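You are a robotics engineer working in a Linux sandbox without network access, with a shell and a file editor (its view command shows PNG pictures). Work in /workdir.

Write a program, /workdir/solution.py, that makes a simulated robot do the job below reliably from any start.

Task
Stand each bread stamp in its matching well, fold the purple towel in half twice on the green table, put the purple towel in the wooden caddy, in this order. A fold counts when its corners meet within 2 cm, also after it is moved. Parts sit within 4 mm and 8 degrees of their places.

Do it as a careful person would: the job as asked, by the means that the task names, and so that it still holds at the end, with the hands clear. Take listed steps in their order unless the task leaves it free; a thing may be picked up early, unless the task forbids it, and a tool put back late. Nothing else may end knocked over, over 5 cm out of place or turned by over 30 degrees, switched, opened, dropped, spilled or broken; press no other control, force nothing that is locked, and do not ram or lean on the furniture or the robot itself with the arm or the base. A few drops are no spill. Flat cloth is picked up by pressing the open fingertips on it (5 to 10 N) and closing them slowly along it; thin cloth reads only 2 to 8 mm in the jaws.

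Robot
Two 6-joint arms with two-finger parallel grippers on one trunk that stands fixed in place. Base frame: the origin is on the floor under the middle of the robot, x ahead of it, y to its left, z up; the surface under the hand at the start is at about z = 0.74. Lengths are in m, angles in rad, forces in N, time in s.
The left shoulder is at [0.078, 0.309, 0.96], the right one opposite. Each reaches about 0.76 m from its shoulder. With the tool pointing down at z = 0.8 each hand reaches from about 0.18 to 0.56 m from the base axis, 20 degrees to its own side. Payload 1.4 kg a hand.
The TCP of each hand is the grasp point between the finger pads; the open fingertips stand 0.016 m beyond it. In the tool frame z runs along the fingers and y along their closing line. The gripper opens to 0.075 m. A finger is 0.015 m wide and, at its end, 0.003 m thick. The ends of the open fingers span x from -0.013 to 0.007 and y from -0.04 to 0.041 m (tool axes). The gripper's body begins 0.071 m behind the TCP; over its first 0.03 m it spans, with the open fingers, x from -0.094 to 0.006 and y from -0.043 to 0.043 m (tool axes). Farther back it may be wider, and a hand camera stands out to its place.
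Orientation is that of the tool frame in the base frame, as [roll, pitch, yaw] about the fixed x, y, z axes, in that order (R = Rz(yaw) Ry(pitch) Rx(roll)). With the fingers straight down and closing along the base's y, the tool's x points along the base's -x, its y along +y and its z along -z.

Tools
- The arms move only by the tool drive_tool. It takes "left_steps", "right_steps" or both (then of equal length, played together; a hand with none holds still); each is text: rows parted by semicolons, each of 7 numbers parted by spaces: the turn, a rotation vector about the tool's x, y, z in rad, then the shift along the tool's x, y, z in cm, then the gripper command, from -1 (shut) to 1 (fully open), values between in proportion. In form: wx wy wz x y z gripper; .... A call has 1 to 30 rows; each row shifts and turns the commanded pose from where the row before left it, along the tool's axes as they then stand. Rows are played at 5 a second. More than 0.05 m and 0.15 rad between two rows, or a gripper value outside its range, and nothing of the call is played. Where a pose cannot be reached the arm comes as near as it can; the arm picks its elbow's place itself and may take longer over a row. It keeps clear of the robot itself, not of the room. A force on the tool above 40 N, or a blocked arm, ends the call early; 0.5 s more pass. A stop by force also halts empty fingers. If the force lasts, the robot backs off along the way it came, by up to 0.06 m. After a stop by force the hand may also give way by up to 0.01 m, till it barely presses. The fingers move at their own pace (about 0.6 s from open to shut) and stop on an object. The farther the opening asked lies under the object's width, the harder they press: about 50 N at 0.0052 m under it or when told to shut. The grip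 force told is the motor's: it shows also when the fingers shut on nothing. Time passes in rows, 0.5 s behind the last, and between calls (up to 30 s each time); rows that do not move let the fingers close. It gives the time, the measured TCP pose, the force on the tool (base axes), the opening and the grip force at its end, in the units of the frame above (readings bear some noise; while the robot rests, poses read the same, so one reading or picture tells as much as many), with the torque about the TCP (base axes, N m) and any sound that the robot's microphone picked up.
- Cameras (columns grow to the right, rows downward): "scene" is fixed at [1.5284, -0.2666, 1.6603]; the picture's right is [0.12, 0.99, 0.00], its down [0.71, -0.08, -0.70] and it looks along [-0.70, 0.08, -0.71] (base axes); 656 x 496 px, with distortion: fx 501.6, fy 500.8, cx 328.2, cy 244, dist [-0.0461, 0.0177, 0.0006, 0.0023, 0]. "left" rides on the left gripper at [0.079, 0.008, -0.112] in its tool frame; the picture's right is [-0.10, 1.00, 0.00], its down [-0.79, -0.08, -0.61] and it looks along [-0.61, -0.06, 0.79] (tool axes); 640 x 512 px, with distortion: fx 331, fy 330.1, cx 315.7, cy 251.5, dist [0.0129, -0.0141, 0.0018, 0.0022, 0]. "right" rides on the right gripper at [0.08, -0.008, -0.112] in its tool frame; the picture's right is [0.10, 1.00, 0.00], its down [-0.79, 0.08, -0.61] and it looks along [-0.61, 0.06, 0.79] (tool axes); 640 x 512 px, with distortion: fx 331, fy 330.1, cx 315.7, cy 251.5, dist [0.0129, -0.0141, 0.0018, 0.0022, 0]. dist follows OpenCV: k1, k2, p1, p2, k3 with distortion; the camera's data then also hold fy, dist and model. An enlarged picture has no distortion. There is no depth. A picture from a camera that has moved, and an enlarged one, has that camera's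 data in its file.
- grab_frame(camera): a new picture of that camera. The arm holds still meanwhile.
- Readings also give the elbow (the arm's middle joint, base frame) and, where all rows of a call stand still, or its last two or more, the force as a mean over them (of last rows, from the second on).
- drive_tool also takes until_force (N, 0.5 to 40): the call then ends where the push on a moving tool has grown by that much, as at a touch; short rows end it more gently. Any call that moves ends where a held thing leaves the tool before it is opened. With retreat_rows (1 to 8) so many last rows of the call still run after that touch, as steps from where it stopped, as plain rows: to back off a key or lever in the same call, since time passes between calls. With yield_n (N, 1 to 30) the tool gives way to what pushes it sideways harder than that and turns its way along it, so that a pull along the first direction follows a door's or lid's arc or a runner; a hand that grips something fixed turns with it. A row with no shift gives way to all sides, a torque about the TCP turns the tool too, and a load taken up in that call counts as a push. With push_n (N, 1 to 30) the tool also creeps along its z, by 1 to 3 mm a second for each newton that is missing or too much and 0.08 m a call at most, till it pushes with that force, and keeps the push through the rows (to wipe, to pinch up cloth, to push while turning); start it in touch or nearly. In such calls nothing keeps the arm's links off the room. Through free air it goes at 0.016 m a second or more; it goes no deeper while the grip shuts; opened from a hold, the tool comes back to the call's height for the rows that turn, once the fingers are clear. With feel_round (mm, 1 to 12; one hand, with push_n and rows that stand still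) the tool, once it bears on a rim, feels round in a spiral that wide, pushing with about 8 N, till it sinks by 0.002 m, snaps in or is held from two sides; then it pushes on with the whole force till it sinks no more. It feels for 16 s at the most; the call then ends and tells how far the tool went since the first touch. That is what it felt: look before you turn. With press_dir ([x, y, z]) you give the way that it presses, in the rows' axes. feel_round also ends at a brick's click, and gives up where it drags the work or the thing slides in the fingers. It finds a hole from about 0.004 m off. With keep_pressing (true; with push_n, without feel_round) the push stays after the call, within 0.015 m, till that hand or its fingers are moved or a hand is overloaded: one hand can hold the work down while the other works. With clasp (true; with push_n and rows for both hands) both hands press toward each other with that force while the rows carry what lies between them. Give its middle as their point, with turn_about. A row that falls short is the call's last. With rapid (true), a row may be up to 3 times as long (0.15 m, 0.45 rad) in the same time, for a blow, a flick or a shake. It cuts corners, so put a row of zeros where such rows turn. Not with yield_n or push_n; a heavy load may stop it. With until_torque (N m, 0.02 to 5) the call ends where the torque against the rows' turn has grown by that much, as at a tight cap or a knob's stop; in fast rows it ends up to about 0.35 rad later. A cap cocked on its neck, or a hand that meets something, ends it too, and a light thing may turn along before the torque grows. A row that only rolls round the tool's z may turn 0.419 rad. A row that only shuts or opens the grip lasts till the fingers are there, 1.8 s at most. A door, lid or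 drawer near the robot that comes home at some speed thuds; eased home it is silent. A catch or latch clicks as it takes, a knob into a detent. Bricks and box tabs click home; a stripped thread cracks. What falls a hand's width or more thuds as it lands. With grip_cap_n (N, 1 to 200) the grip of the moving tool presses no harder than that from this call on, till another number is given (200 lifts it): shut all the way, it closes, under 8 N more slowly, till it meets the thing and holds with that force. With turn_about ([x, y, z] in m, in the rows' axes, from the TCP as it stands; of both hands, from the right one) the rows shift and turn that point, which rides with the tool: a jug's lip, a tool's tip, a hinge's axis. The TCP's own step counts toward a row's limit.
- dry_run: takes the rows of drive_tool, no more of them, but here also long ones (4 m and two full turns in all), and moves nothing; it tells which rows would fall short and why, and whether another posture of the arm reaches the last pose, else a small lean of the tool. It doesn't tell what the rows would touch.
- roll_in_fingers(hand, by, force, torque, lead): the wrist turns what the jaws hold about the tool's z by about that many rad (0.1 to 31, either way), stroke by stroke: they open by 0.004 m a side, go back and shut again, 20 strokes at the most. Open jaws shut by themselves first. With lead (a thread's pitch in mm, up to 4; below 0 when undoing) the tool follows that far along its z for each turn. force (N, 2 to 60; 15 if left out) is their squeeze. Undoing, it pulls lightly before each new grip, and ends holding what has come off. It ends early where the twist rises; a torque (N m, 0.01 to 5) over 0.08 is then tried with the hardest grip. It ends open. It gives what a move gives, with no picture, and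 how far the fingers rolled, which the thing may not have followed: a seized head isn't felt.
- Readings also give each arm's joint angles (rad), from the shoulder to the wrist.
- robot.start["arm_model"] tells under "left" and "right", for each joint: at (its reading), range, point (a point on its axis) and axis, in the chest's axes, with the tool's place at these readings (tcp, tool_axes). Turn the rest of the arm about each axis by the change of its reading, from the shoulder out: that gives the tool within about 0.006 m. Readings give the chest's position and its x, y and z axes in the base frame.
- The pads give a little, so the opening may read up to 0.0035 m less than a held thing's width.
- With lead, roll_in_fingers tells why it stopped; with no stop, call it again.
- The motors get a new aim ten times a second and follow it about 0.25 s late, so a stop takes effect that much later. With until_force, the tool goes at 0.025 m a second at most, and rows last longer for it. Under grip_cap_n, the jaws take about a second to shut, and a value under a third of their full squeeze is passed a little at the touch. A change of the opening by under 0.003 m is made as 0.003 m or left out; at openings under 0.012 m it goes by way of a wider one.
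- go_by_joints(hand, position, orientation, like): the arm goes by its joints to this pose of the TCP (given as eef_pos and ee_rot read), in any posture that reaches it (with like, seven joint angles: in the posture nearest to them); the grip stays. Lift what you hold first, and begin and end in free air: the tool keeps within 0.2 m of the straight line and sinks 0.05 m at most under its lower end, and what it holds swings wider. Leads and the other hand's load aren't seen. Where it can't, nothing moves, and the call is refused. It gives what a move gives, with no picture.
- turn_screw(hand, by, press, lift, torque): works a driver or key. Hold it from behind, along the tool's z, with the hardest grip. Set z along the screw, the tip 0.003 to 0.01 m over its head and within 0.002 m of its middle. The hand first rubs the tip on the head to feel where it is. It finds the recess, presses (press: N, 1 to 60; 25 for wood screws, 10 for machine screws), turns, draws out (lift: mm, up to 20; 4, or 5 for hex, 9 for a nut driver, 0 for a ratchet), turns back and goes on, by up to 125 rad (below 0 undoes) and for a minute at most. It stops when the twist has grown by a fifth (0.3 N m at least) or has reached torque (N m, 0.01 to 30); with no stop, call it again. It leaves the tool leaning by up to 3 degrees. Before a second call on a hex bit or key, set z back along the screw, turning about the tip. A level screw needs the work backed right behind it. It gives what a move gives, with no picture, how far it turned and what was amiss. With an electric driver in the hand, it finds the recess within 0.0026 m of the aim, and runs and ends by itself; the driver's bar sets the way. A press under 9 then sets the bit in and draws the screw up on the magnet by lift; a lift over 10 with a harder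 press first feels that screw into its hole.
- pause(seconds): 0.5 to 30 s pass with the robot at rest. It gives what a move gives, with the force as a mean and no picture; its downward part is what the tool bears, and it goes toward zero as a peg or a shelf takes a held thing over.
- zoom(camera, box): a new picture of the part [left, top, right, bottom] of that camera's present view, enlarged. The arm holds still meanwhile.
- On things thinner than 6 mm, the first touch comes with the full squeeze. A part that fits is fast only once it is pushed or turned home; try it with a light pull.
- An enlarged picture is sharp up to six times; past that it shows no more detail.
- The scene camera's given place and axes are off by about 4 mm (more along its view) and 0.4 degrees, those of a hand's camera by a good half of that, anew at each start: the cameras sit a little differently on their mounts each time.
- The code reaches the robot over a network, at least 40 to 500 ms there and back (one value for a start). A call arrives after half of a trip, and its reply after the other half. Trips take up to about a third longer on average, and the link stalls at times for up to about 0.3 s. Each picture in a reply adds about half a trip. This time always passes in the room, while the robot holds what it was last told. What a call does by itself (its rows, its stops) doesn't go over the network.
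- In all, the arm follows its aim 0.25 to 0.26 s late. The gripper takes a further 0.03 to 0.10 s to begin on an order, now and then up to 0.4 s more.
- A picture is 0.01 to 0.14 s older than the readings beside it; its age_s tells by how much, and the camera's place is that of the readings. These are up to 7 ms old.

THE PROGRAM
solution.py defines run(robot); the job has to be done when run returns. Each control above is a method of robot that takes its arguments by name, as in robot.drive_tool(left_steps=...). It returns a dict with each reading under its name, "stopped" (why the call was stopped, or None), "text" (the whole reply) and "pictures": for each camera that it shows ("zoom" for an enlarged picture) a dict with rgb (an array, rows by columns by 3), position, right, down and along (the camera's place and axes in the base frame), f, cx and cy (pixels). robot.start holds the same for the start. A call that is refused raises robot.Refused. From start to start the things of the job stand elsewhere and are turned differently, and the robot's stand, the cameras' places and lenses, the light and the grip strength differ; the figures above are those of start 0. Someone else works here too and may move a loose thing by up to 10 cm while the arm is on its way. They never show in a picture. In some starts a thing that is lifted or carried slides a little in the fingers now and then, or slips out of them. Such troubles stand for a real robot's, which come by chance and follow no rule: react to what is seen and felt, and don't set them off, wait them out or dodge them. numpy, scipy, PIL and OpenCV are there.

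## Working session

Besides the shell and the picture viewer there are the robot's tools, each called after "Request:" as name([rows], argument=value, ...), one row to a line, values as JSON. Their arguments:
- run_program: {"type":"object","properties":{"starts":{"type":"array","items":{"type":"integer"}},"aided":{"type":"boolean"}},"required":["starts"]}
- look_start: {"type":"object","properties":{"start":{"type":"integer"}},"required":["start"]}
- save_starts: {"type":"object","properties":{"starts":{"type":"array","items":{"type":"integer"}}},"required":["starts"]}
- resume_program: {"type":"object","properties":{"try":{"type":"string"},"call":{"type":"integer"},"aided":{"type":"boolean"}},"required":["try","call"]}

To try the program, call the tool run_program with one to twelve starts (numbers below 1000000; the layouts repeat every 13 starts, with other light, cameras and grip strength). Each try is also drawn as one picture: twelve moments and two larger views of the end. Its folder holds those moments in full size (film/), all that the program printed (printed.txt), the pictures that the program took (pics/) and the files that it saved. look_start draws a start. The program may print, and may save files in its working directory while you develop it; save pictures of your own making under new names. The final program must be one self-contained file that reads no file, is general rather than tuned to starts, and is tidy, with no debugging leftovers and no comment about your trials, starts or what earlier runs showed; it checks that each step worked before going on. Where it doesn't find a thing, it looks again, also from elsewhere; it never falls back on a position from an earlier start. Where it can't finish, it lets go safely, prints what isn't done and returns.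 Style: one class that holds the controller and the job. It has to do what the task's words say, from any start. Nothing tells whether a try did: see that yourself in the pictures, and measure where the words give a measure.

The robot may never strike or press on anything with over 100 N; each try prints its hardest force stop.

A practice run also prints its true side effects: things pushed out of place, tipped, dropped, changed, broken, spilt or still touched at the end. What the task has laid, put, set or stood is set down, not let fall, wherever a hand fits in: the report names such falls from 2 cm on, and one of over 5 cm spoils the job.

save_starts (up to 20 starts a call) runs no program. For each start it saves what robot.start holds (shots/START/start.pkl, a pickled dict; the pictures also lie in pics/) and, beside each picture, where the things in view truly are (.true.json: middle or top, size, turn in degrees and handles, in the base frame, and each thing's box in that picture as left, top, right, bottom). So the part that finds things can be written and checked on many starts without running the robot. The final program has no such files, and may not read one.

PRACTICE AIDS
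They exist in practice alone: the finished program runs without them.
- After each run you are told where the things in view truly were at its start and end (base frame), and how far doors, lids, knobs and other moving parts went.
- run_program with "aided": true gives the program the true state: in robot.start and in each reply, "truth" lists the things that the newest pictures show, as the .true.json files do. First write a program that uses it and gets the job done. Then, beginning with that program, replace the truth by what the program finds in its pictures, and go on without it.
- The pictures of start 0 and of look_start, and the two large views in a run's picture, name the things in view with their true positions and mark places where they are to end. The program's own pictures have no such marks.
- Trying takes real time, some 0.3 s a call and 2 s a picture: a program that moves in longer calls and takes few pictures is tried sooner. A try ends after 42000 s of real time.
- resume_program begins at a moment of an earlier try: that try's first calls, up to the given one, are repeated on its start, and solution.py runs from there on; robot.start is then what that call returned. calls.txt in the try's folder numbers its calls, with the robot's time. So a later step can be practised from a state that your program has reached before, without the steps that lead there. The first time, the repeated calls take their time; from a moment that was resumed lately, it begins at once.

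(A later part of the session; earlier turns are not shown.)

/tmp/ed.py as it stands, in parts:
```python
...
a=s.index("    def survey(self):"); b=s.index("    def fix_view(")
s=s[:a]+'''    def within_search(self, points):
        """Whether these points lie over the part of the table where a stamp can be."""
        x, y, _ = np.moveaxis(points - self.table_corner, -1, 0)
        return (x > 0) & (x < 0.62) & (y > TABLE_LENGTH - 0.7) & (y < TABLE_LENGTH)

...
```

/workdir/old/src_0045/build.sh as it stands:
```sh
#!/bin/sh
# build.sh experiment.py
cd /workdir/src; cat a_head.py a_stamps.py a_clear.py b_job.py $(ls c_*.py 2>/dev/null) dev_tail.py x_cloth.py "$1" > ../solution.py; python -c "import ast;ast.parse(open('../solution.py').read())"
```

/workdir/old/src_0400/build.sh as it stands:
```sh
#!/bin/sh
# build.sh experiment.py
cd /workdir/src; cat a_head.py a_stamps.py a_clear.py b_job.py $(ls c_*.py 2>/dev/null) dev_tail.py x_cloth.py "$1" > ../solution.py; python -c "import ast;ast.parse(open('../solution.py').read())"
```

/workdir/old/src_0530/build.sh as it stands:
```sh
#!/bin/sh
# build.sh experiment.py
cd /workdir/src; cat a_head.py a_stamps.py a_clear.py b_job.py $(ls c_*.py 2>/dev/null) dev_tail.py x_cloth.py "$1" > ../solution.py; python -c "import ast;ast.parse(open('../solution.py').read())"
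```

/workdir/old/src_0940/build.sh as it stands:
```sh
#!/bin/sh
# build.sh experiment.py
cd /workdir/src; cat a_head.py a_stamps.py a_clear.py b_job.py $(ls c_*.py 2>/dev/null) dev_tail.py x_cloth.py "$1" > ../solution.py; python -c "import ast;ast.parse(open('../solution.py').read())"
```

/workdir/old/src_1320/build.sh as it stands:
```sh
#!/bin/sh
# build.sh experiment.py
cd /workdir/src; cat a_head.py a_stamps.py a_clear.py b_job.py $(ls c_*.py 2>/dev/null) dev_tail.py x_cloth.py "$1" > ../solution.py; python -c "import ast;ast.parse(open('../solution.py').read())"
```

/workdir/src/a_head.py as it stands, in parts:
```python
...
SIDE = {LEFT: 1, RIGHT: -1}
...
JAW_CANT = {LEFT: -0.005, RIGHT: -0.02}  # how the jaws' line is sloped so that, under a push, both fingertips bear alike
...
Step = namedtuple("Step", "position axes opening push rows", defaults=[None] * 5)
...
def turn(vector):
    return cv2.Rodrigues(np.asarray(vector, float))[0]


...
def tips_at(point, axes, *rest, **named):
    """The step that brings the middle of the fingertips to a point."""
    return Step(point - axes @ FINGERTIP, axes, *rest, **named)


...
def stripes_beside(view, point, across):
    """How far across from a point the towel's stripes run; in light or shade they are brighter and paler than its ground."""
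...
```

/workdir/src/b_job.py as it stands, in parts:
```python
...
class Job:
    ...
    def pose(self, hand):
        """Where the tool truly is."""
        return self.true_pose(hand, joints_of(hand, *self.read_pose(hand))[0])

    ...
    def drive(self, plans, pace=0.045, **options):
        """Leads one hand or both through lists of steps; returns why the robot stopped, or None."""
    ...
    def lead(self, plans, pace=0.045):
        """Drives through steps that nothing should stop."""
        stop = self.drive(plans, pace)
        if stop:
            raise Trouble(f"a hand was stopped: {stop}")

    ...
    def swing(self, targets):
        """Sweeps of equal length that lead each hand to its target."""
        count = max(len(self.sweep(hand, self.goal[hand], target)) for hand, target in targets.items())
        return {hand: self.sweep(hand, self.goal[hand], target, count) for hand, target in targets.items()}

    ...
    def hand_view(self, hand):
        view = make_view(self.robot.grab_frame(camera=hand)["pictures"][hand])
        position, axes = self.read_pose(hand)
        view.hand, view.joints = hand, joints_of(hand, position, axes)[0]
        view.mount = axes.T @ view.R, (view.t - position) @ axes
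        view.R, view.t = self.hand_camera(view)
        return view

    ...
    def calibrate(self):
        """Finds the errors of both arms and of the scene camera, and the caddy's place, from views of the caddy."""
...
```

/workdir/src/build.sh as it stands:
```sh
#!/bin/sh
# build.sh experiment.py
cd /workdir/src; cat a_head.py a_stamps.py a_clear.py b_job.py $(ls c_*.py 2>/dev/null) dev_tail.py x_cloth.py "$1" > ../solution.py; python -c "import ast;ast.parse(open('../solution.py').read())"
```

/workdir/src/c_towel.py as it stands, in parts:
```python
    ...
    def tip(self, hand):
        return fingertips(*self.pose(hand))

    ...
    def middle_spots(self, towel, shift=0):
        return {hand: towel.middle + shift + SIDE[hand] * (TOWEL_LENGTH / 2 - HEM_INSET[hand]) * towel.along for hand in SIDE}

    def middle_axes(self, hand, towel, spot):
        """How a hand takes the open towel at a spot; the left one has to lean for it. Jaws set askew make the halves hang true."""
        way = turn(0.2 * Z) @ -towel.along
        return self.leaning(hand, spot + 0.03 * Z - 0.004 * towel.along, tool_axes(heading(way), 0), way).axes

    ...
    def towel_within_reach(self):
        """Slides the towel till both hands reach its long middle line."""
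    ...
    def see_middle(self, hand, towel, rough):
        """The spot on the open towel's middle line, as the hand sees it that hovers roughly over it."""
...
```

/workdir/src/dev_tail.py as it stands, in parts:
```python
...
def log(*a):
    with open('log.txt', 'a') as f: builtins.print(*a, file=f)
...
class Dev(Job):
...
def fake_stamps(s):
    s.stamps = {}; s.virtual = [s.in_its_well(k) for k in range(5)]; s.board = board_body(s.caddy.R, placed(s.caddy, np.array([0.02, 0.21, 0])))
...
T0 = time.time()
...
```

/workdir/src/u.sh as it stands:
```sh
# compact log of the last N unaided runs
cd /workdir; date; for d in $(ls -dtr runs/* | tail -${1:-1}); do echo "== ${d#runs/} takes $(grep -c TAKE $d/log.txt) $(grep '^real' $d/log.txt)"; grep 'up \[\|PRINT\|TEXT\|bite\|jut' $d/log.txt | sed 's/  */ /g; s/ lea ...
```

View /workdir/runs/185_start1034/film.png

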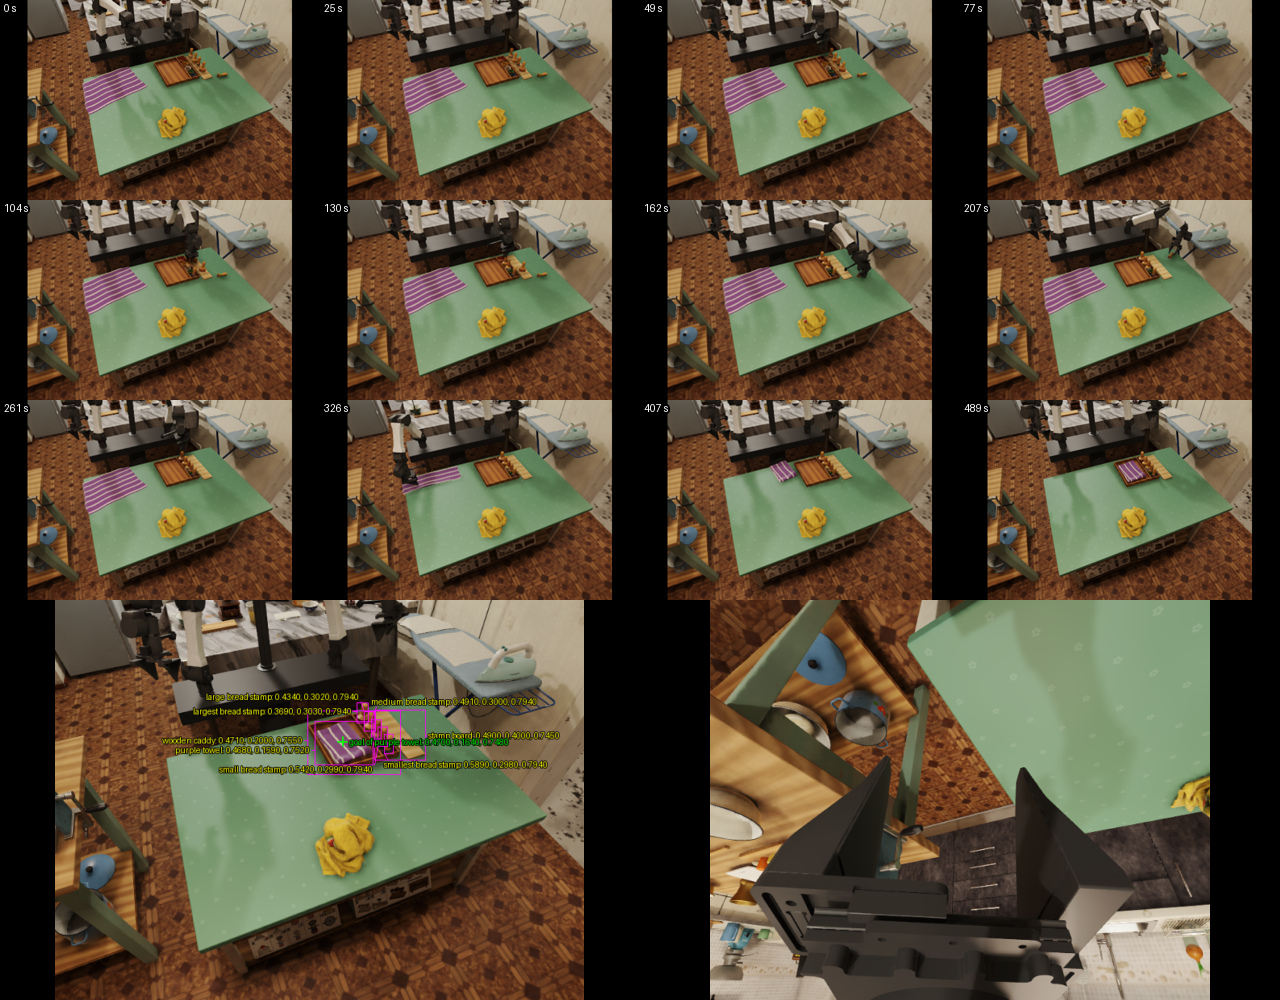

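Request:
run_program(starts=[1036,1037,1038,1039,1040,1041])

```text
start 1036: the program ran to its end; ended at 552 s after 257 calls; force stops 0; side effects: none; picture: runs/186_start1036/film.png
truly, at the start (base frame, m): wooden caddy middle [0.52, 0.19, 0.755], turned 90.0 degrees; smallest bread stamp middle [0.471, 0.505, 0.754], turned -179.0 degrees; small bread stamp middle [0.665, 0.386, 0.796], turned -93.0 degrees; medium bread stamp middle [0.406, 0.4, 0.796], turned 90.0 degrees; large bread stamp middle [0.482, 0.37, 0.796], turned 176.0 degrees; largest bread stamp middle [0.574, 0.397, 0.796], turned -87.0 degrees; purple towel middle [0.511, -0.349, 0.738], its own corners [[0.709, -0.145, 0.741], [0.397, -0.094, 0.742], [0.321, -0.546, 0.73], [0.633, -0.539, 0.675]], 96% lying open; green table top [0.72, 0.07, 0.74], turned 90.0 degrees; wooden caddy top [0.52, 0.154, 0.748], turned 90.0 degrees; stamp board middle [0.54, 0.4, 0.745], turned 90.0 degrees
truly, at the end (base frame, m): wooden caddy middle [0.52, 0.19, 0.755], turned 90.0 degrees; smallest bread stamp middle [0.636, 0.291, 0.794], turned -48.0 degrees; small bread stamp middle [0.589, 0.291, 0.794], turned -103.0 degrees; medium bread stamp middle [0.539, 0.291, 0.794], turned 80.0 degrees; large bread stamp middle [0.481, 0.291, 0.794], turned 158.0 degrees; largest bread stamp middle [0.416, 0.291, 0.794], turned -150.0 degrees; purple towel middle [0.519, 0.157, 0.752], its own corners [[0.411, 0.08, 0.749], [0.412, 0.074, 0.75], [0.412, 0.079, 0.752], [0.416, 0.079, 0.754]], 26% lying open; green table top [0.72, 0.07, 0.74], turned 90.0 degrees; wooden caddy top [0.52, 0.154, 0.748], turned 90.0 degrees; stamp board middle [0.54, 0.4, 0.745], turned 90.0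 degrees
truly, parts that move: iron heat dial turns from 0 (shut) to 270 (open) degrees: 0 at the start, 0 to 0 on the way, 0 at the end; noodle machine crank turns from 0 (shut) to 360 (open) degrees: -0 at the start, -0 to -0 on the way, -0 at the end
Looking again: a hand was stopped: stopped in row 5 (left hand): the held thing left the tool; the commanded pose is now the measured one.
Done.

start 1037: the program ran to its end; ended at 436 s after 220 calls; force stops 0; side effects: none; picture: runs/186_start1037/film.png
truly, at the start (base frame, m): wooden caddy middle [0.52, 0.19, 0.755], turned 90.0 degrees; smallest bread stamp middle [0.747, 0.448, 0.754], turned -86.0 degrees; small bread stamp middle [0.683, 0.369, 0.796], turned -169.0 degrees; medium bread stamp middle [0.367, 0.536, 0.757], turned -117.0 degrees; large bread stamp middle [0.476, 0.4, 0.796], turned 90.0 degrees; largest bread stamp middle [0.589, 0.459, 0.792], turned 58.0 degrees; purple towel middle [0.504, -0.321, 0.74], its own corners [[0.63, -0.064, 0.741], [0.316, -0.112, 0.742], [0.384, -0.554, 0.713], [0.697, -0.521, 0.741]], 100% lying open; green table top [0.72, 0.07, 0.74], turned 90.0 degrees; wooden caddy top [0.52, 0.154, 0.748], turned 90.0 degrees; stamp board middle [0.54, 0.4, 0.745], turned 90.0 degrees
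truly, at the end (base frame, m): wooden caddy middle [0.52, 0.19, 0.755], turned 90.0 degrees; smallest bread stamp middle [0.636, 0.29, 0.794], turned -85.0 degrees; small bread stamp middle [0.59, 0.292, 0.794], turned 151.0 degrees; medium bread stamp middle [0.538, 0.292, 0.794], turned 79.0 degrees; large bread stamp middle [0.482, 0.291, 0.794], turned 70.0 degrees; largest bread stamp middle [0.416, 0.29, 0.794], turned 60.0 degrees; purple towel middle [0.52, 0.154, 0.752], its own corners [[0.41, 0.078, 0.749], [0.419, 0.066, 0.75], [0.419, 0.073, 0.752], [0.426, 0.068, 0.753]], 26% lying open; green table top [0.72, 0.07, 0.74], turned 90.0 degrees; wooden caddy top [0.52, 0.154, 0.748], turned 90.0 degrees; stamp board middle [0.536, 0.399, 0.745], turned 90.0 degrees
truly, parts that move: noodle machine crank turns from 0 (shut) to 360 (open) degrees: -0 at the start, -0 to -0 on the way, -0 at the end
Done.

start 1038: the program ran to its end; ended at 397 s after 228 calls; force stops 0; side effects: none; picture: runs/186_start1038/film.png
truly, at the start (base frame, m): wooden caddy middle [0.52, 0.19, 0.755], turned 90.0 degrees; smallest bread stamp middle [0.531, 0.396, 0.796], turned 90.0 degrees; small bread stamp middle [0.661, 0.51, 0.756], turned -175.0 degrees; medium bread stamp middle [0.385, 0.414, 0.796], turned -115.0 degrees; large bread stamp middle [0.47, 0.396, 0.796], turned 90.0 degrees; largest bread stamp middle [0.593, 0.374, 0.796], turned -87.0 degrees; purple towel middle [0.479, -0.318, 0.74], its own corners [[0.659, -0.096, 0.741], [0.343, -0.072, 0.742], [0.307, -0.532, 0.741], [0.622, -0.553, 0.73]], 100% lying open; green table top [0.72, 0.07, 0.74], turned 90.0 degrees; wooden caddy top [0.52, 0.154, 0.748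], turned 90.0 degrees; stamp board middle [0.534, 0.396, 0.745], turned 90.0 degrees
truly, at the end (base frame, m): wooden caddy middle [0.52, 0.19, 0.755], turned 90.0 degrees; smallest bread stamp middle [0.636, 0.29, 0.794], turned 120.0 degrees; small bread stamp middle [0.59, 0.291, 0.794], turned 72.0 degrees; medium bread stamp middle [0.539, 0.29, 0.794], turned -105.0 degrees; large bread stamp middle [0.481, 0.292, 0.794], turned 70.0 degrees; largest bread stamp middle [0.417, 0.291, 0.794], turned -156.0 degrees; purple towel middle [0.486, -0.219, 0.742], its own corners [[0.652, 0.0, 0.742], [0.375, 0.021, 0.742], [0.33, -0.433, 0.741], [0.6, -0.452, 0.741]], 92% lying open; green table top [0.72, 0.07, 0.74], turned 90.0 degrees; wooden caddy top [0.52, 0.154, 0.748], turned 90.0 degrees; stamp board middle [0.534, 0.396, 0.745], turned 90.0 degrees
truly, parts that move: iron heat dial turns from 0 (shut) to 270 (open) degrees: 0 at the start, 0 to 0 on the way, 0 at the end
Looking again: the small stamp did not stay as it was set.
Stopped: the towel is not where it was.
Stopped: the towel is not where it was.
Stopped: an edge is not seen where it should be.
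Not done: the towel's first fold, the towel's second fold, putting the towel in the caddy, the last check of the stamps.

start 1039: the program ran to its end; ended at 379 s after 202 calls; force stops 0; side effects: none; picture: runs/186_start1039/film.png
truly, at the start (base frame, m): wooden caddy middle [0.47, 0.14, 0.755], turned 90.0 degrees; smallest bread stamp middle [0.495, 0.346, 0.796], turned 87.0 degrees; small bread stamp middle [0.657, 0.445, 0.755], turned -15.0 degrees; medium bread stamp middle [0.348, 0.49, 0.757], turned 4.0 degrees; large bread stamp middle [0.435, 0.384, 0.796], turned 110.0 degrees; largest bread stamp middle [0.57, 0.37, 0.796], turned 2.0 degrees; purple towel middle [0.466, -0.408, 0.737], its own corners [[0.58, -0.149, 0.741], [0.269, -0.211, 0.742], [0.357, -0.593, 0.663], [0.666, -0.597, 0.728]], 94% lying open; green table top [0.67, 0.02, 0.74], turned 90.0 degrees; wooden caddy top [0.47, 0.104, 0.748], turned 90.0 degrees; stamp board middle [0.498, 0.346, 0.745], turned 87.0 degrees
truly, at the end (base frame, m): wooden caddy middle [0.47, 0.14, 0.755], turned 90.0 degrees; smallest bread stamp middle [0.587, 0.241, 0.794], turned 77.0 degrees; small bread stamp middle [0.54, 0.242, 0.794], turned -140.0 degrees; medium bread stamp middle [0.488, 0.24, 0.794], turned 138.0 degrees; large bread stamp middle [0.431, 0.24, 0.794], turned 72.0 degrees; largest bread stamp middle [0.366, 0.24, 0.794], turned 31.0 degrees; purple towel middle [0.467, 0.108, 0.752], its own corners [[0.361, 0.032, 0.749], [0.359, 0.026, 0.751], [0.361, 0.032, 0.752], [0.365, 0.025, 0.754]], 26% lying open; green table top [0.67, 0.02, 0.74], turned 90.0 degrees; wooden caddy top [0.47, 0.104, 0.748], turned 90.0 degrees; stamp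 board middle [0.498, 0.346, 0.745], turned 87.0 degrees
truly, parts that move: iron heat dial turns from 0 (shut) to 270 (open) degrees: 0 at the start, 0 to 0 on the way, 0 at the end; noodle machine crank turns from 0 (shut) to 360 (open) degrees: -0 at the start, -0 to -0 on the way, -0 at the end
Done.

start 1040: the program ran to its end; ended at 539 s after 261 calls; force stops 0; side effects: none; picture: runs/186_start1040/film.png
truly, at the start (base frame, m): wooden caddy middle [0.476, 0.097, 0.755], turned 89.0 degrees; smallest bread stamp middle [0.487, 0.3, 0.796], turned 90.0 degrees; small bread stamp middle [0.647, 0.314, 0.796], turned 8.0 degrees; medium bread stamp middle [0.314, 0.441, 0.757], turned -160.0 degrees; large bread stamp middle [0.426, 0.3, 0.796], turned 90.0 degrees; largest bread stamp middle [0.559, 0.333, 0.796], turned -11.0 degrees; purple towel middle [0.459, -0.414, 0.74], its own corners [[0.664, -0.215, 0.741], [0.353, -0.155, 0.742], [0.262, -0.606, 0.741], [0.573, -0.655, 0.715]], 100% lying open; green table top [0.67, -0.03, 0.74], turned 90.0 degrees; wooden caddy top [0.476, 0.061, 0.748], turned 89.0 degrees; stamp board middle [0.49, 0.3, 0.745], turned 90.0 degrees
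truly, at the end (base frame, m): wooden caddy middle [0.476, 0.097, 0.755], turned 89.0 degrees; smallest bread stamp middle [0.594, 0.195, 0.794], turned 31.0 degrees; small bread stamp middle [0.548, 0.196, 0.794], turned 27.0 degrees; medium bread stamp middle [0.496, 0.196, 0.794], turned -36.0 degrees; large bread stamp middle [0.439, 0.197, 0.794], turned 60.0 degrees; largest bread stamp middle [0.375, 0.199, 0.794], turned -80.0 degrees; purple towel middle [0.468, 0.064, 0.752], its own corners [[0.365, -0.01, 0.749], [0.365, -0.016, 0.751], [0.358, -0.015, 0.752], [0.362, -0.019, 0.754]], 27% lying open; green table top [0.67, -0.03, 0.74], turned 90.0 degrees; wooden caddy top [0.476, 0.061, 0.748], turned 89.0 degrees; stamp board middle [0.49, 0.3, 0.745], turned 90.0 degrees
truly, parts that move: iron heat dial turns from 0 (shut) to 270 (open) degrees: 0 at the start, 0 to 0 on the way, 0 at the end; noodle machine crank turns from 0 (shut) to 360 (open) degrees: -0 at the start, -0 to -0 on the way, -0 at the end
Stopped: the towel is not in the fingers.
Stopped: the towel is not in the fingers.
Done.

start 1041: the program ran to its end; ended at 403 s after 216 calls; force stops 0; side effects: none; picture: runs/186_start1041/film.png
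truly, at the start (base frame, m): wooden caddy middle [0.47, 0.19, 0.755], turned 90.0 degrees; smallest bread stamp middle [0.485, 0.365, 0.796], turned 10.0 degrees; small bread stamp middle [0.645, 0.518, 0.755], turned 162.0 degrees; medium bread stamp middle [0.356, 0.4, 0.796], turned 90.0 degrees; large bread stamp middle [0.46, 0.422, 0.796], turned 12.0 degrees; largest bread stamp middle [0.56, 0.421, 0.796], turned -45.0 degrees; purple towel middle [0.445, -0.283, 0.741], its own corners [[0.595, -0.04, 0.741], [0.278, -0.057, 0.742], [0.301, -0.518, 0.741], [0.618, -0.5, 0.741]], 100% lying open; green table top [0.67, 0.07, 0.74], turned 90.0 degrees; wooden caddy top [0.47, 0.154, 0.748], turned 90.0 degrees; stamp board middle [0.49, 0.4, 0.745], turned 90.0 degrees
truly, at the end (base frame, m): wooden caddy middle [0.47, 0.19, 0.755], turned 90.0 degrees; smallest bread stamp middle [0.587, 0.29, 0.794], turned -9.0 degrees; small bread stamp middle [0.54, 0.291, 0.794], turned 108.0 degrees; medium bread stamp middle [0.488, 0.291, 0.794], turned 90.0 degrees; large bread stamp middle [0.432, 0.291, 0.794], turned 2.0 degrees; largest bread stamp middle [0.366, 0.291, 0.794], turned -15.0 degrees; purple towel middle [0.468, 0.153, 0.752], its own corners [[0.361, 0.078, 0.749], [0.364, 0.07, 0.751], [0.364, 0.076, 0.752], [0.366, 0.072, 0.754]], 26% lying open; green table top [0.67, 0.07, 0.74], turned 90.0 degrees; wooden caddy top [0.47, 0.154, 0.748], turned 90.0 degrees; stamp board middle [0.49, 0.4, 0.745], turned 90.0 degrees
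truly, parts that move: iron heat dial turns from 0 (shut) to 270 (open) degrees: 0 at the start, 0 to 0 on the way, 0 at the end; noodle machine crank turns from 0 (shut) to 360 (open) degrees: -0 at the start, -0 to -0 on the way, -0 at the end
Looking again: the small stamp did not stay as it was set.
Done.
```

```bash
cd /workdir; sh src/u.sh 6
```

```text
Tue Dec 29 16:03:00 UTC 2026
== 186_start1039 takes 6 real 1829.9192171096802
#134 up [-0.0902 -0.039 -0.0047 0.0263 0.077 0.1265] w 0.002
#135 up [-0.0847 -0.035 -0.0015 0.024 0.073 0.121 ] w 0.002
#162 bite 0.0161 aside 0.072 drawn -0.0 w 0.0023
#197 length 0.2304 breadth 0.1614 angle 0.0187 jut [-0.0176 -0.0076]
PRINT Done.
== 186_start1041 takes 7 real 1890.6127684116364
PRINT Looking again: the small stamp did not stay as it was set.
#149 up [-0.0862 -0.035 0.0263 0.0765 0.126 ] w 0.002
#150 up [-0.085 -0.035 0.0245 0.0743 0.1228] w 0.002
#176 bite 0.0148 aside 0.0727 drawn -0.001 w 0.0026
#211 length 0.2323 breadth 0.1622 angle 0.0519 jut [-0.0149 -0.007 ]
PRINT Done.
== 186_start1037 takes 7 real 2045.5561890602112
#152 up [-0.0877 -0.0367 -0.0025 0.0265 0.076 0.1258] w 0.002
#153 up [-0.085 -0.0352 0.0225 0.0728 0.122 ] w 0.002
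#180 bite 0.0176 aside 0.075 drawn -0.002 w 0.0024
#215 length 0.23 breadth 0.1619 angle 0.0096 jut [-0.0216 -0.0131]
PRINT Done.
== 186_start1038 takes 8 real 2095.5389988422394
PRINT Looking again: the small stamp did not stay as it was set.
 TEXT 155 stopped in row 3 (right hand): the held thing left the tool; the commanded pose is now the measured one
#157 up [-0.0887 -0.0362 -0.0045 0.0268 0.0773 0.127 ] w 0.002
#174 up [-0.1012 -0.0507 0.0173 0.0235 0.0493 0.098 ] w 0.0018
PRINT Stopped: the towel is not where it was.
#188 up [-0.0877 -0.0355 -0.0055 0.02 0.0633 0.1133] w 0.002
#189 up [-0.0862 -0.0377 0.0018 0.0105 0.0278 0.0468 0.0913] w 0.0026
PRINT Stopped: the towel is not where it was.
#203 up [-0.0857 -0.0362 0.013 0.0643 0.1155] w 0.0021
#204 up [-0.086 -0.0372 0.0063 0.03 0.0478 0.0945] w 0.0026
#212 up [-0.0822 -0.0375 -0.0025 0.0295 0.08 ] w 0.0021
#213 up [-0.0867 -0.0365 0.0008 0.0125 0.0325 0.0498 0.0898] w 0.0021
#222 up [-0.0815 -0.033 -0.0015 0.0305 0.0803 0.1278] w 0.002
#223 up [-0.0872 -0.0377 0.003 0.0235 0.0463 0.063 0.1053] w 0.002
PRINT Stopped: an edge is not seen where it should be.
PRINT Not done: the towel's first fold, the towel's second fold, putting the towel in the caddy, the last check of the stamps.
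== 186_start1040 takes 5 real 2516.3480241298676
#146 up [-0.0877 -0.036 -0.0035 0.025 0.0735 0.1233] w 0.002
#147 up [-0.0885 -0.0362 0.001 0.0255 0.0758 0.125 ] w 0.002
PRINT Stopped: the towel is not in the fingers.
PRINT Stopped: the towel is not in the fingers.
#209 bite 0.0174 aside 0.0728 drawn 0.0001 w 0.0023
#256 length 0.2357 breadth 0.165 angle -0.1134 jut [0.0003 0.003 ]
PRINT Done.
== 186_start1036 takes 8 real 2716.51242685318
 TEXT 106 stopped in row 5 (left hand): the held thing left the tool; the commanded pose is now the measured one
PRINT Looking again: a hand was stopped: stopped in row 5 (left hand): the held thing left the tool; the commanded pose is now the
#164 up [-0.0865 -0.0342 -0.0015 0.0258 0.0765 0.1268] w 0.002
#190 up [-0.086 -0.0365 0.0003 0.0258 0.0718 0.1205] w 0.002
#216 bite 0.0157 aside 0.072 drawn -0.001 w 0.0026
#252 length 0.2378 breadth 0.1604 angle 0.0144 jut [-0.0115 -0.0105]
PRINT Done.
```

```bash
cd /workdir; for s in 1038 1036; do echo "=== $s"; awk '/fold_lengthwise/{f=1} /fold_across/{f=0} f' runs/186_start$s/log.txt | tr -s ' ' | sed -z 's/\]\n \[/] [/g' | grep -v "routes\|misses" | cut -c1-150 | head -48; done
```

```text
=== 1038
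===== fold_lengthwise 140 t 232.2 real 872
 note #141 lean 3.1416
 note #141 slide [ 0.0996 -0.0075 -0.995 ] jaws [0.0749 0.9972 0. ] shift [0. 0.0899 0. ] angle 0
 note #147 lean 0.32
 note #149 across 0.0081 along -0.0127 stripes [-0.103 -0.0502 0.0013 0.053 0.104 ]
 note #150 across -0.0139 along 0.0056 stripes [-0.1122 -0.062 -0.0122 0.0368 0.0868 0.132 ]
 note #152 touch [ 0.0073 -0.0007]
 note #153 cant [-0.2865 -1.1459] now [ 0.1561 -0.9731]
 note #154 w [0.002 0. ] grip [36.6 23.8]
 TEXT 155 stopped in row 3 (right hand): the held thing left the tool; the commanded pose is now the measured one
 note #157 up [-0.0887 -0.0362 -0.0045 0.0268 0.0773 0.127 ] w 0.002 lean 0.3601 room 0.0982
 note #159 across 0.0074 along -0.0066 stripes [-0.0842 -0.0342 0.0145 0.0608 0.1083]
 note #161 touch [-0.001]
 note #162 cant [-0.8867] now [-1.005]
 note #163 w [0.] grip [2.9]
 note #165 w [0.] grip [34.4]
 note #168 across 0.0048 along 0.0029 stripes [-0.1235 -0.0767 -0.0272 0.0213 0.059 0.1045]
 note #170 touch [-0.001]
 note #171 cant [-1.0641] now [-1.2874]
 note #172 w [0.0018] grip [36.3]
 note #174 up [-0.1012 -0.0507 0.0173 0.0235 0.0493 0.098 ] w 0.0018 lean 0.0138 room 0.6468
 note #176 across -0.0486 along 0.0003 stripes [-0.1035 -0.0602 -0.0342 -0.0245 0.007 0.053 0.101 ]
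PRINT Stopped: the towel is not where it was.
 note #180 lean 0.22
 note #182 across 0.0096 along -0.0146 stripes [-0.0595 -0.0075 0.034 0.0535 0.104 ]
 note #183 across -0.01 along 0.0049 stripes [-0.0637 -0.0182 0.0065 0.0478 0.0915]
 note #184 touch [ 0.0062 -0.0004]
 note #185 cant [ 0.3775 -1.399 ] now [ 0.2566 -1.3311]
 note #186 w [0.002 0.0027] grip [36.6 36.5]
 note #188 up [-0.0877 -0.0355 -0.0055 0.02 0.0633 0.1133] w 0.002 lean 0.2226 room 0.1096
 note #189 up [-0.0862 -0.0377 0.0018 0.0105 0.0278 0.0468 0.0913] w 0.0026 lean 0.0097 room 0.8205
 note #191 across 0.0311 along -0.0035 stripes [-0.0547 -0.0082 0.044 0.0748 0.1253]
PRINT Stopped: the towel is not where it was.
 note #195 lean 0.26
 note #197 across 0.0092 along -0.0173 stripes [-0.1218 -0.0727 -0.0257 0.0243 0.0548 0.1043]
 note #198 across -0.0109 along 0.0008 stripes [-0.062 -0.021 0.0028 0.0258 0.0463 0.09 ]
 note #199 touch [ 0.0074 -0.0007]
 note #200 cant [ 0.1962 -1.2971] now [-0.1367 -1.2007]
 note #201 w [0.0021 0.0026] grip [37.7 37. ]
 note #203 up [-0.0857 -0.0362 0.013 0.0643 0.1155] w 0.0021 lean 0.4215 room 0.1077
 note #204 up [-0.086 -0.0372 0.0063 0.03 0.0478 0.0945] w 0.0026 lean 0.0085 room 0.8181
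 note #206 across -0.0127 along 0.0007 stripes [-0.083 -0.0422 -0.0077 0.039 0.0845 0.132 ]
 note #207 across 0.0054 along 0.0003 stripes [-0.1032 -0.0537 -0.0092 0.028 0.0485 0.0663 0.1068]
 note #208 touch [ 0.0066 -0.0005]
 note #209 cant [-0.3031 -1.1524] now [ 0.0839 -1.3245]
 note #210 w [0.0021 0.0021] grip [36.5 36.8]
 note #212 up [-0.0822 -0.0375 -0.0025 0.0295 0.08 ] w 0.0021 lean 0.3724 room 0.0985
 note #213 up [-0.0867 -0.0365 0.0008 0.0125 0.0325 0.0498 0.0898] w 0.0021 lean 0.0123 room 0.8335
=== 1036
===== fold_lengthwise 148 t 293.6 real 1044
 note #149 lean 3.1416
 note #149 slide [ 0. 0. -1.] jaws [0.1523 0.9883 0. ] shift [-0.04 0.1198 0. ] angle 0
 note #155 lean 0.4
 note #157 across 0.0093 along -0.0163 stripes [-0.1052 -0.0517 0. 0.0525 0.104 ]
 note #158 across -0.0182 along 0.0044 stripes [-0.117 -0.0665 -0.0167 0.0323 0.0823 0.1303]
 note #160 touch [ 0.0083 -0.0013]
 note #161 cant [-0.2865 -1.1459] now [ 0.0679 -1.2733]
 note #162 w [0.002 0. ] grip [35.8 18.8]
 note #164 up [-0.0865 -0.0342 -0.0015 0.0258 0.0765 0.1268] w 0.002 lean 0.4346 room 0.1132
 note #166 across -0.0013 along -0.0126 stripes [-0.1235 -0.0925 -0.0432 0.004 0.0515 0.0995]
 note #168 touch [-0.0013]
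 note #169 cant [-1.3369] now [-1.5426]
 note #170 w [0.] grip [2.2]
 note #172 w [0.] grip [32.9]
 note #175 across 0.0076 along 0.0021 stripes [-0.0847 -0.035 0.013 0.0605 0.108 ]
 note #178 touch [-0.001]
 note #179 cant [-1.6454] now [-1.3137]
 note #180 w [0.] grip [15.4]
 note #183 across 0.0093 along 0.0028 stripes [-0.0822 -0.0327 0.0165 0.0615 0.109 ]
 note #186 touch [-0.0011]
 note #187 cant [-1.1479] now [-1.7117]
 note #188 w [0.002] grip [35.1]
 note #190 up [-0.086 -0.0365 0.0003 0.0258 0.0718 0.1205] w 0.002 lean 0.0062 room 0.6291
 note #191 w [0.002 0.002] grip [34.8 35.4]
```

```bash
cd /workdir; cat > src/e93.py <<'EOF'
def run(robot):
    j = Dev(robot); j.calibrate(); fake_stamps(j); self = j
    towel = j.towel_within_reach(); spots = j.middle_spots(towel)
    base = {h: j.middle_axes(h, towel, spots[h]) for h in SIDE}
    j.lead(j.swing({h: tips_at(spots[h] + 0.03 * Z, base[h], 0.04) for h in SIDE}))
    for h in SIDE:
        spots[h] = j.see_middle(h, towel, spots[h]); base[h] = j.middle_axes(h, towel, spots[h])
    def now(): return np.round([1000 * j.pose(h)[1][2, 1] for h in SIDE])
    def press(c, wide, push=8):
        axes = {h: base[h] @ turn(-(c + JAW_CANT[h]) * X) for h in SIDE}; aims = dict(spots)
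        def at(hand, height, *rest, **named): return tips_at(aims[hand] + height * Z, axes[hand], *rest, **named)
        j.lead({h: [at(h, 0.015, wide, 0, rows=2), at(h, 0.006), at(h, -0.001, wide, 4, 2)] for h in SIDE})
        aims.update({h: aims[h] + (j.tip(h)[2] + 0.001 - aims[h][2]) * Z for h in SIDE})
        j.drive({h: [Step(opening=wide, push=push), at(h, -0.001, wide, rows=2)] for h in SIDE})
        return at
    for c in (0.025, -0.025):
        at = press(c, 0.075); log('RES level', c, now())
    def pair(h):
        s = stripes_beside(j.hand_view(h), spots[h], towel.across)
        return np.array([s[abs(s - t).argmin()] for t in (-0.055, 0.045)])
    for c in (0.0, -0.012, 0.012, -0.024, 0.024, -0.036):
        at = press(c, 0.04); a = {h: pair(h) for h in SIDE}; n0 = now(); t0 = {h: j.tip(h) for h in SIDE}
        j.drive({h: [Step(opening=0.026, rows=4)] for h in SIDE}); b = {h: pair(h) for h in SIDE}
        log('RES', c, n0, now(), *[f'| {h[0]} {np.round(1000 * a[h])} {np.round(1000 * (b[h] - a[h]))} tip {1000 * (j.tip(h) - t0[h]) @ towel.across:.1f}' for h in SIDE])
        j.drive({h: [Step(opening=0.04, rows=3)] for h in SIDE})
    log('real', time.time() - T0)
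EOF
sh src/build.sh e93.py
```

```text
(no output)
```

Request:
run_program(starts=[1036,1038,1017,1024,1031,1039], aided=true)

```text
start 1036: the program ran to its end; ended at 143 s after 83 calls; force stops 0; side effects: bc towel is still touched; picture: runs/187_start1036/film.png
truly, at the start (base frame, m): wooden caddy middle [0.52, 0.19, 0.755], turned 90.0 degrees; smallest bread stamp middle [0.471, 0.505, 0.754], turned -179.0 degrees; small bread stamp middle [0.665, 0.386, 0.796], turned -93.0 degrees; medium bread stamp middle [0.406, 0.4, 0.796], turned 90.0 degrees; large bread stamp middle [0.482, 0.37, 0.796], turned 176.0 degrees; largest bread stamp middle [0.574, 0.397, 0.796], turned -87.0 degrees; purple towel middle [0.511, -0.349, 0.738], its own corners [[0.709, -0.145, 0.741], [0.397, -0.094, 0.742], [0.321, -0.546, 0.73], [0.633, -0.539, 0.675]], 96% lying open; green table top [0.72, 0.07, 0.74], turned 90.0 degrees; wooden caddy top [0.52, 0.154, 0.748], turned 90.0 degrees; stamp board middle [0.54, 0.4, 0.745], turned 90.0 degrees
truly, at the end (base frame, m): wooden caddy middle [0.52, 0.19, 0.755], turned 90.0 degrees; smallest bread stamp middle [0.471, 0.505, 0.754], turned -179.0 degrees; small bread stamp middle [0.665, 0.386, 0.796], turned -93.0 degrees; medium bread stamp middle [0.406, 0.4, 0.796], turned 90.0 degrees; large bread stamp middle [0.482, 0.37, 0.796], turned 176.0 degrees; largest bread stamp middle [0.574, 0.397, 0.796], turned -87.0 degrees; purple towel middle [0.468, -0.221, 0.741], its own corners [[0.649, -0.017, 0.742], [0.379, 0.04, 0.742], [0.299, -0.407, 0.702], [0.582, -0.471, 0.741]], 97% lying open; green table top [0.72, 0.07, 0.74], turned 90.0 degrees; wooden caddy top [0.52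, 0.154, 0.748], turned 90.0 degrees; stamp board middle [0.54, 0.4, 0.745], turned 90.0 degrees

start 1038: the program ran to its end; ended at 119 s after 83 calls; force stops 0; side effects: bc towel is still touched; picture: runs/187_start1038/film.png
truly, at the start (base frame, m): wooden caddy middle [0.52, 0.19, 0.755], turned 90.0 degrees; smallest bread stamp middle [0.531, 0.396, 0.796], turned 90.0 degrees; small bread stamp middle [0.661, 0.51, 0.756], turned -175.0 degrees; medium bread stamp middle [0.385, 0.414, 0.796], turned -115.0 degrees; large bread stamp middle [0.47, 0.396, 0.796], turned 90.0 degrees; largest bread stamp middle [0.593, 0.374, 0.796], turned -87.0 degrees; purple towel middle [0.479, -0.318, 0.74], its own corners [[0.659, -0.096, 0.741], [0.343, -0.072, 0.742], [0.307, -0.532, 0.741], [0.622, -0.553, 0.73]], 100% lying open; green table top [0.72, 0.07, 0.74], turned 90.0 degrees; wooden caddy top [0.52, 0.154, 0.748], turned 90.0 degrees; stamp board middle [0.534, 0.396, 0.745], turned 90.0 degrees
truly, at the end (base frame, m): wooden caddy middle [0.52, 0.19, 0.755], turned 90.0 degrees; smallest bread stamp middle [0.531, 0.396, 0.796], turned 90.0 degrees; small bread stamp middle [0.661, 0.51, 0.756], turned -175.0 degrees; medium bread stamp middle [0.385, 0.414, 0.796], turned -115.0 degrees; large bread stamp middle [0.47, 0.396, 0.796], turned 90.0 degrees; largest bread stamp middle [0.593, 0.374, 0.796], turned -87.0 degrees; purple towel middle [0.47, -0.222, 0.741], its own corners [[0.648, -0.002, 0.741], [0.343, 0.027, 0.742], [0.298, -0.431, 0.734], [0.604, -0.46, 0.741]], 100% lying open; green table top [0.72, 0.07, 0.74], turned 90.0 degrees; wooden caddy top [0.52, 0.154, 0.748], turned 90.0 degrees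; stamp board middle [0.534, 0.396, 0.745], turned 90.0 degrees

start 1017: the program ran to its end; ended at 138 s after 83 calls; force stops 0; side effects: bc towel is still touched; picture: runs/187_start1017/film.png
truly, at the start (base frame, m): wooden caddy middle [0.52, 0.24, 0.755], turned 90.0 degrees; smallest bread stamp middle [0.529, 0.481, 0.796], turned -83.0 degrees; small bread stamp middle [0.684, 0.419, 0.796], turned -176.0 degrees; medium bread stamp middle [0.406, 0.456, 0.796], turned 90.0 degrees; large bread stamp middle [0.476, 0.455, 0.796], turned 90.0 degrees; largest bread stamp middle [0.604, 0.455, 0.796], turned 90.0 degrees; purple towel middle [0.464, -0.297, 0.737], its own corners [[0.656, -0.088, 0.741], [0.342, -0.045, 0.742], [0.288, -0.501, 0.713], [0.589, -0.495, 0.679]], 95% lying open; green table top [0.72, 0.12, 0.74], turned 90.0 degrees; wooden caddy top [0.52, 0.204, 0.748], turned 90.0 degrees; stamp board middle [0.54, 0.455, 0.745], turned 90.0 degrees
truly, at the end (base frame, m): wooden caddy middle [0.52, 0.24, 0.755], turned 90.0 degrees; smallest bread stamp middle [0.529, 0.481, 0.796], turned -83.0 degrees; small bread stamp middle [0.684, 0.419, 0.796], turned -176.0 degrees; medium bread stamp middle [0.406, 0.456, 0.796], turned 90.0 degrees; large bread stamp middle [0.476, 0.455, 0.796], turned 90.0 degrees; largest bread stamp middle [0.604, 0.455, 0.796], turned 90.0 degrees; purple towel middle [0.448, -0.171, 0.739], its own corners [[0.642, 0.032, 0.742], [0.34, 0.088, 0.742], [0.308, -0.364, 0.68], [0.563, -0.419, 0.741]], 96% lying open; green table top [0.72, 0.12, 0.74], turned 90.0 degrees; wooden caddy top [0.52, 0.204, 0.748], turned 90.0 degrees; stamp board middle [0.54, 0.455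, 0.745], turned 90.0 degrees

start 1024: the program ran to its end; ended at 123 s after 83 calls; force stops 0; side effects: bc towel is still touched; picture: runs/187_start1024/film.png
truly, at the start (base frame, m): wooden caddy middle [0.52, 0.19, 0.755], turned 90.0 degrees; smallest bread stamp middle [0.747, 0.448, 0.754], turned -86.0 degrees; small bread stamp middle [0.683, 0.369, 0.796], turned -169.0 degrees; medium bread stamp middle [0.367, 0.536, 0.757], turned -117.0 degrees; large bread stamp middle [0.476, 0.4, 0.796], turned 90.0 degrees; largest bread stamp middle [0.589, 0.459, 0.792], turned 58.0 degrees; purple towel middle [0.504, -0.321, 0.74], its own corners [[0.63, -0.064, 0.741], [0.316, -0.112, 0.742], [0.384, -0.554, 0.713], [0.697, -0.521, 0.741]], 100% lying open; green table top [0.72, 0.07, 0.74], turned 90.0 degrees; wooden caddy top [0.52, 0.154, 0.748], turned 90.0 degrees; stamp board middle [0.54, 0.4, 0.745], turned 90.0 degrees
truly, at the end (base frame, m): wooden caddy middle [0.453, 0.2, 0.755], turned 90.0 degrees; smallest bread stamp middle [0.747, 0.448, 0.754], turned -86.0 degrees; small bread stamp middle [0.683, 0.369, 0.796], turned -169.0 degrees; medium bread stamp middle [0.367, 0.536, 0.757], turned -117.0 degrees; large bread stamp middle [0.476, 0.4, 0.796], turned 90.0 degrees; largest bread stamp middle [0.589, 0.459, 0.792], turned 58.0 degrees; purple towel middle [0.501, -0.223, 0.741], its own corners [[0.616, 0.028, 0.742], [0.338, 0.0, 0.742], [0.369, -0.46, 0.741], [0.684, -0.428, 0.741]], 97% lying open; green table top [0.72, 0.07, 0.74], turned 90.0 degrees; wooden caddy top [0.453, 0.164, 0.748], turned 90.0 degrees; stamp board middle [0.54, 0.4, 0.745], turned 90.0 degrees

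start 1031: the program ran to its end; ended at 143 s after 83 calls; force stops 0; side effects: bc towel is still touched; picture: runs/187_start1031/film.png
truly, at the start (base frame, m): wooden caddy middle [0.47, 0.19, 0.755], turned 90.0 degrees; smallest bread stamp middle [0.479, 0.393, 0.796], turned 92.0 degrees; small bread stamp middle [0.612, 0.428, 0.796], turned 101.0 degrees; medium bread stamp middle [0.341, 0.416, 0.796], turned -164.0 degrees; large bread stamp middle [0.418, 0.391, 0.796], turned 92.0 degrees; largest bread stamp middle [0.546, 0.395, 0.796], turned 92.0 degrees; purple towel middle [0.457, -0.304, 0.741], its own corners [[0.643, -0.087, 0.741], [0.329, -0.055, 0.742], [0.278, -0.513, 0.741], [0.593, -0.545, 0.74]], 100% lying open; green table top [0.67, 0.07, 0.74], turned 90.0 degrees; wooden caddy top [0.47, 0.154, 0.748], turned 90.0 degrees; stamp board middle [0.482, 0.393, 0.745], turned 92.0 degrees
truly, at the end (base frame, m): wooden caddy middle [0.47, 0.19, 0.755], turned 90.0 degrees; smallest bread stamp middle [0.479, 0.393, 0.796], turned 92.0 degrees; small bread stamp middle [0.612, 0.428, 0.796], turned 101.0 degrees; medium bread stamp middle [0.341, 0.416, 0.796], turned -164.0 degrees; large bread stamp middle [0.418, 0.391, 0.796], turned 92.0 degrees; largest bread stamp middle [0.546, 0.395, 0.796], turned 92.0 degrees; purple towel middle [0.452, -0.213, 0.741], its own corners [[0.633, 0.005, 0.741], [0.325, 0.035, 0.742], [0.276, -0.423, 0.741], [0.588, -0.451, 0.741]], 100% lying open; green table top [0.67, 0.07, 0.74], turned 90.0 degrees; wooden caddy top [0.47, 0.154, 0.748], turned 90.0 degrees; stamp board middle [0.482, 0.393, 0.745], turned 92.0 degrees; yellow t-shirt middle [0.917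, -0.039, 0.772], its own corners (two of the hem, then the upper outer ends) [[0.996, -0.035, 0.741], [0.924, -0.042, 0.741], [0.868, 0.06, 0.741], [0.972, -0.116, 0.741]], the middle of its top edge [0.833, -0.016, 0.745], 21% lying open

start 1039: the program ran to its end; ended at 126 s after 83 calls; force stops 0; side effects: bc towel is still touched; picture: runs/187_start1039/film.png
truly, at the start (base frame, m): wooden caddy middle [0.47, 0.14, 0.755], turned 90.0 degrees; smallest bread stamp middle [0.495, 0.346, 0.796], turned 87.0 degrees; small bread stamp middle [0.657, 0.445, 0.755], turned -15.0 degrees; medium bread stamp middle [0.348, 0.49, 0.757], turned 4.0 degrees; large bread stamp middle [0.435, 0.384, 0.796], turned 110.0 degrees; largest bread stamp middle [0.57, 0.37, 0.796], turned 2.0 degrees; purple towel middle [0.466, -0.408, 0.737], its own corners [[0.58, -0.149, 0.741], [0.269, -0.211, 0.742], [0.357, -0.593, 0.663], [0.666, -0.597, 0.728]], 94% lying open; green table top [0.67, 0.02, 0.74], turned 90.0 degrees; wooden caddy top [0.47, 0.104, 0.748], turned 90.0 degrees; stamp board middle [0.498, 0.346, 0.745], turned 87.0 degrees
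truly, at the end (base frame, m): wooden caddy middle [0.47, 0.14, 0.755], turned 90.0 degrees; smallest bread stamp middle [0.495, 0.346, 0.796], turned 87.0 degrees; small bread stamp middle [0.657, 0.445, 0.755], turned -15.0 degrees; medium bread stamp middle [0.348, 0.49, 0.757], turned 4.0 degrees; large bread stamp middle [0.435, 0.384, 0.796], turned 110.0 degrees; largest bread stamp middle [0.57, 0.37, 0.796], turned 2.0 degrees; purple towel middle [0.463, -0.286, 0.742], its own corners [[0.561, -0.028, 0.741], [0.29, -0.072, 0.742], [0.346, -0.53, 0.741], [0.658, -0.479, 0.741]], 97% lying open; green table top [0.67, 0.02, 0.74], turned 90.0 degrees; wooden caddy top [0.47, 0.104, 0.748], turned 90.0 degrees
```

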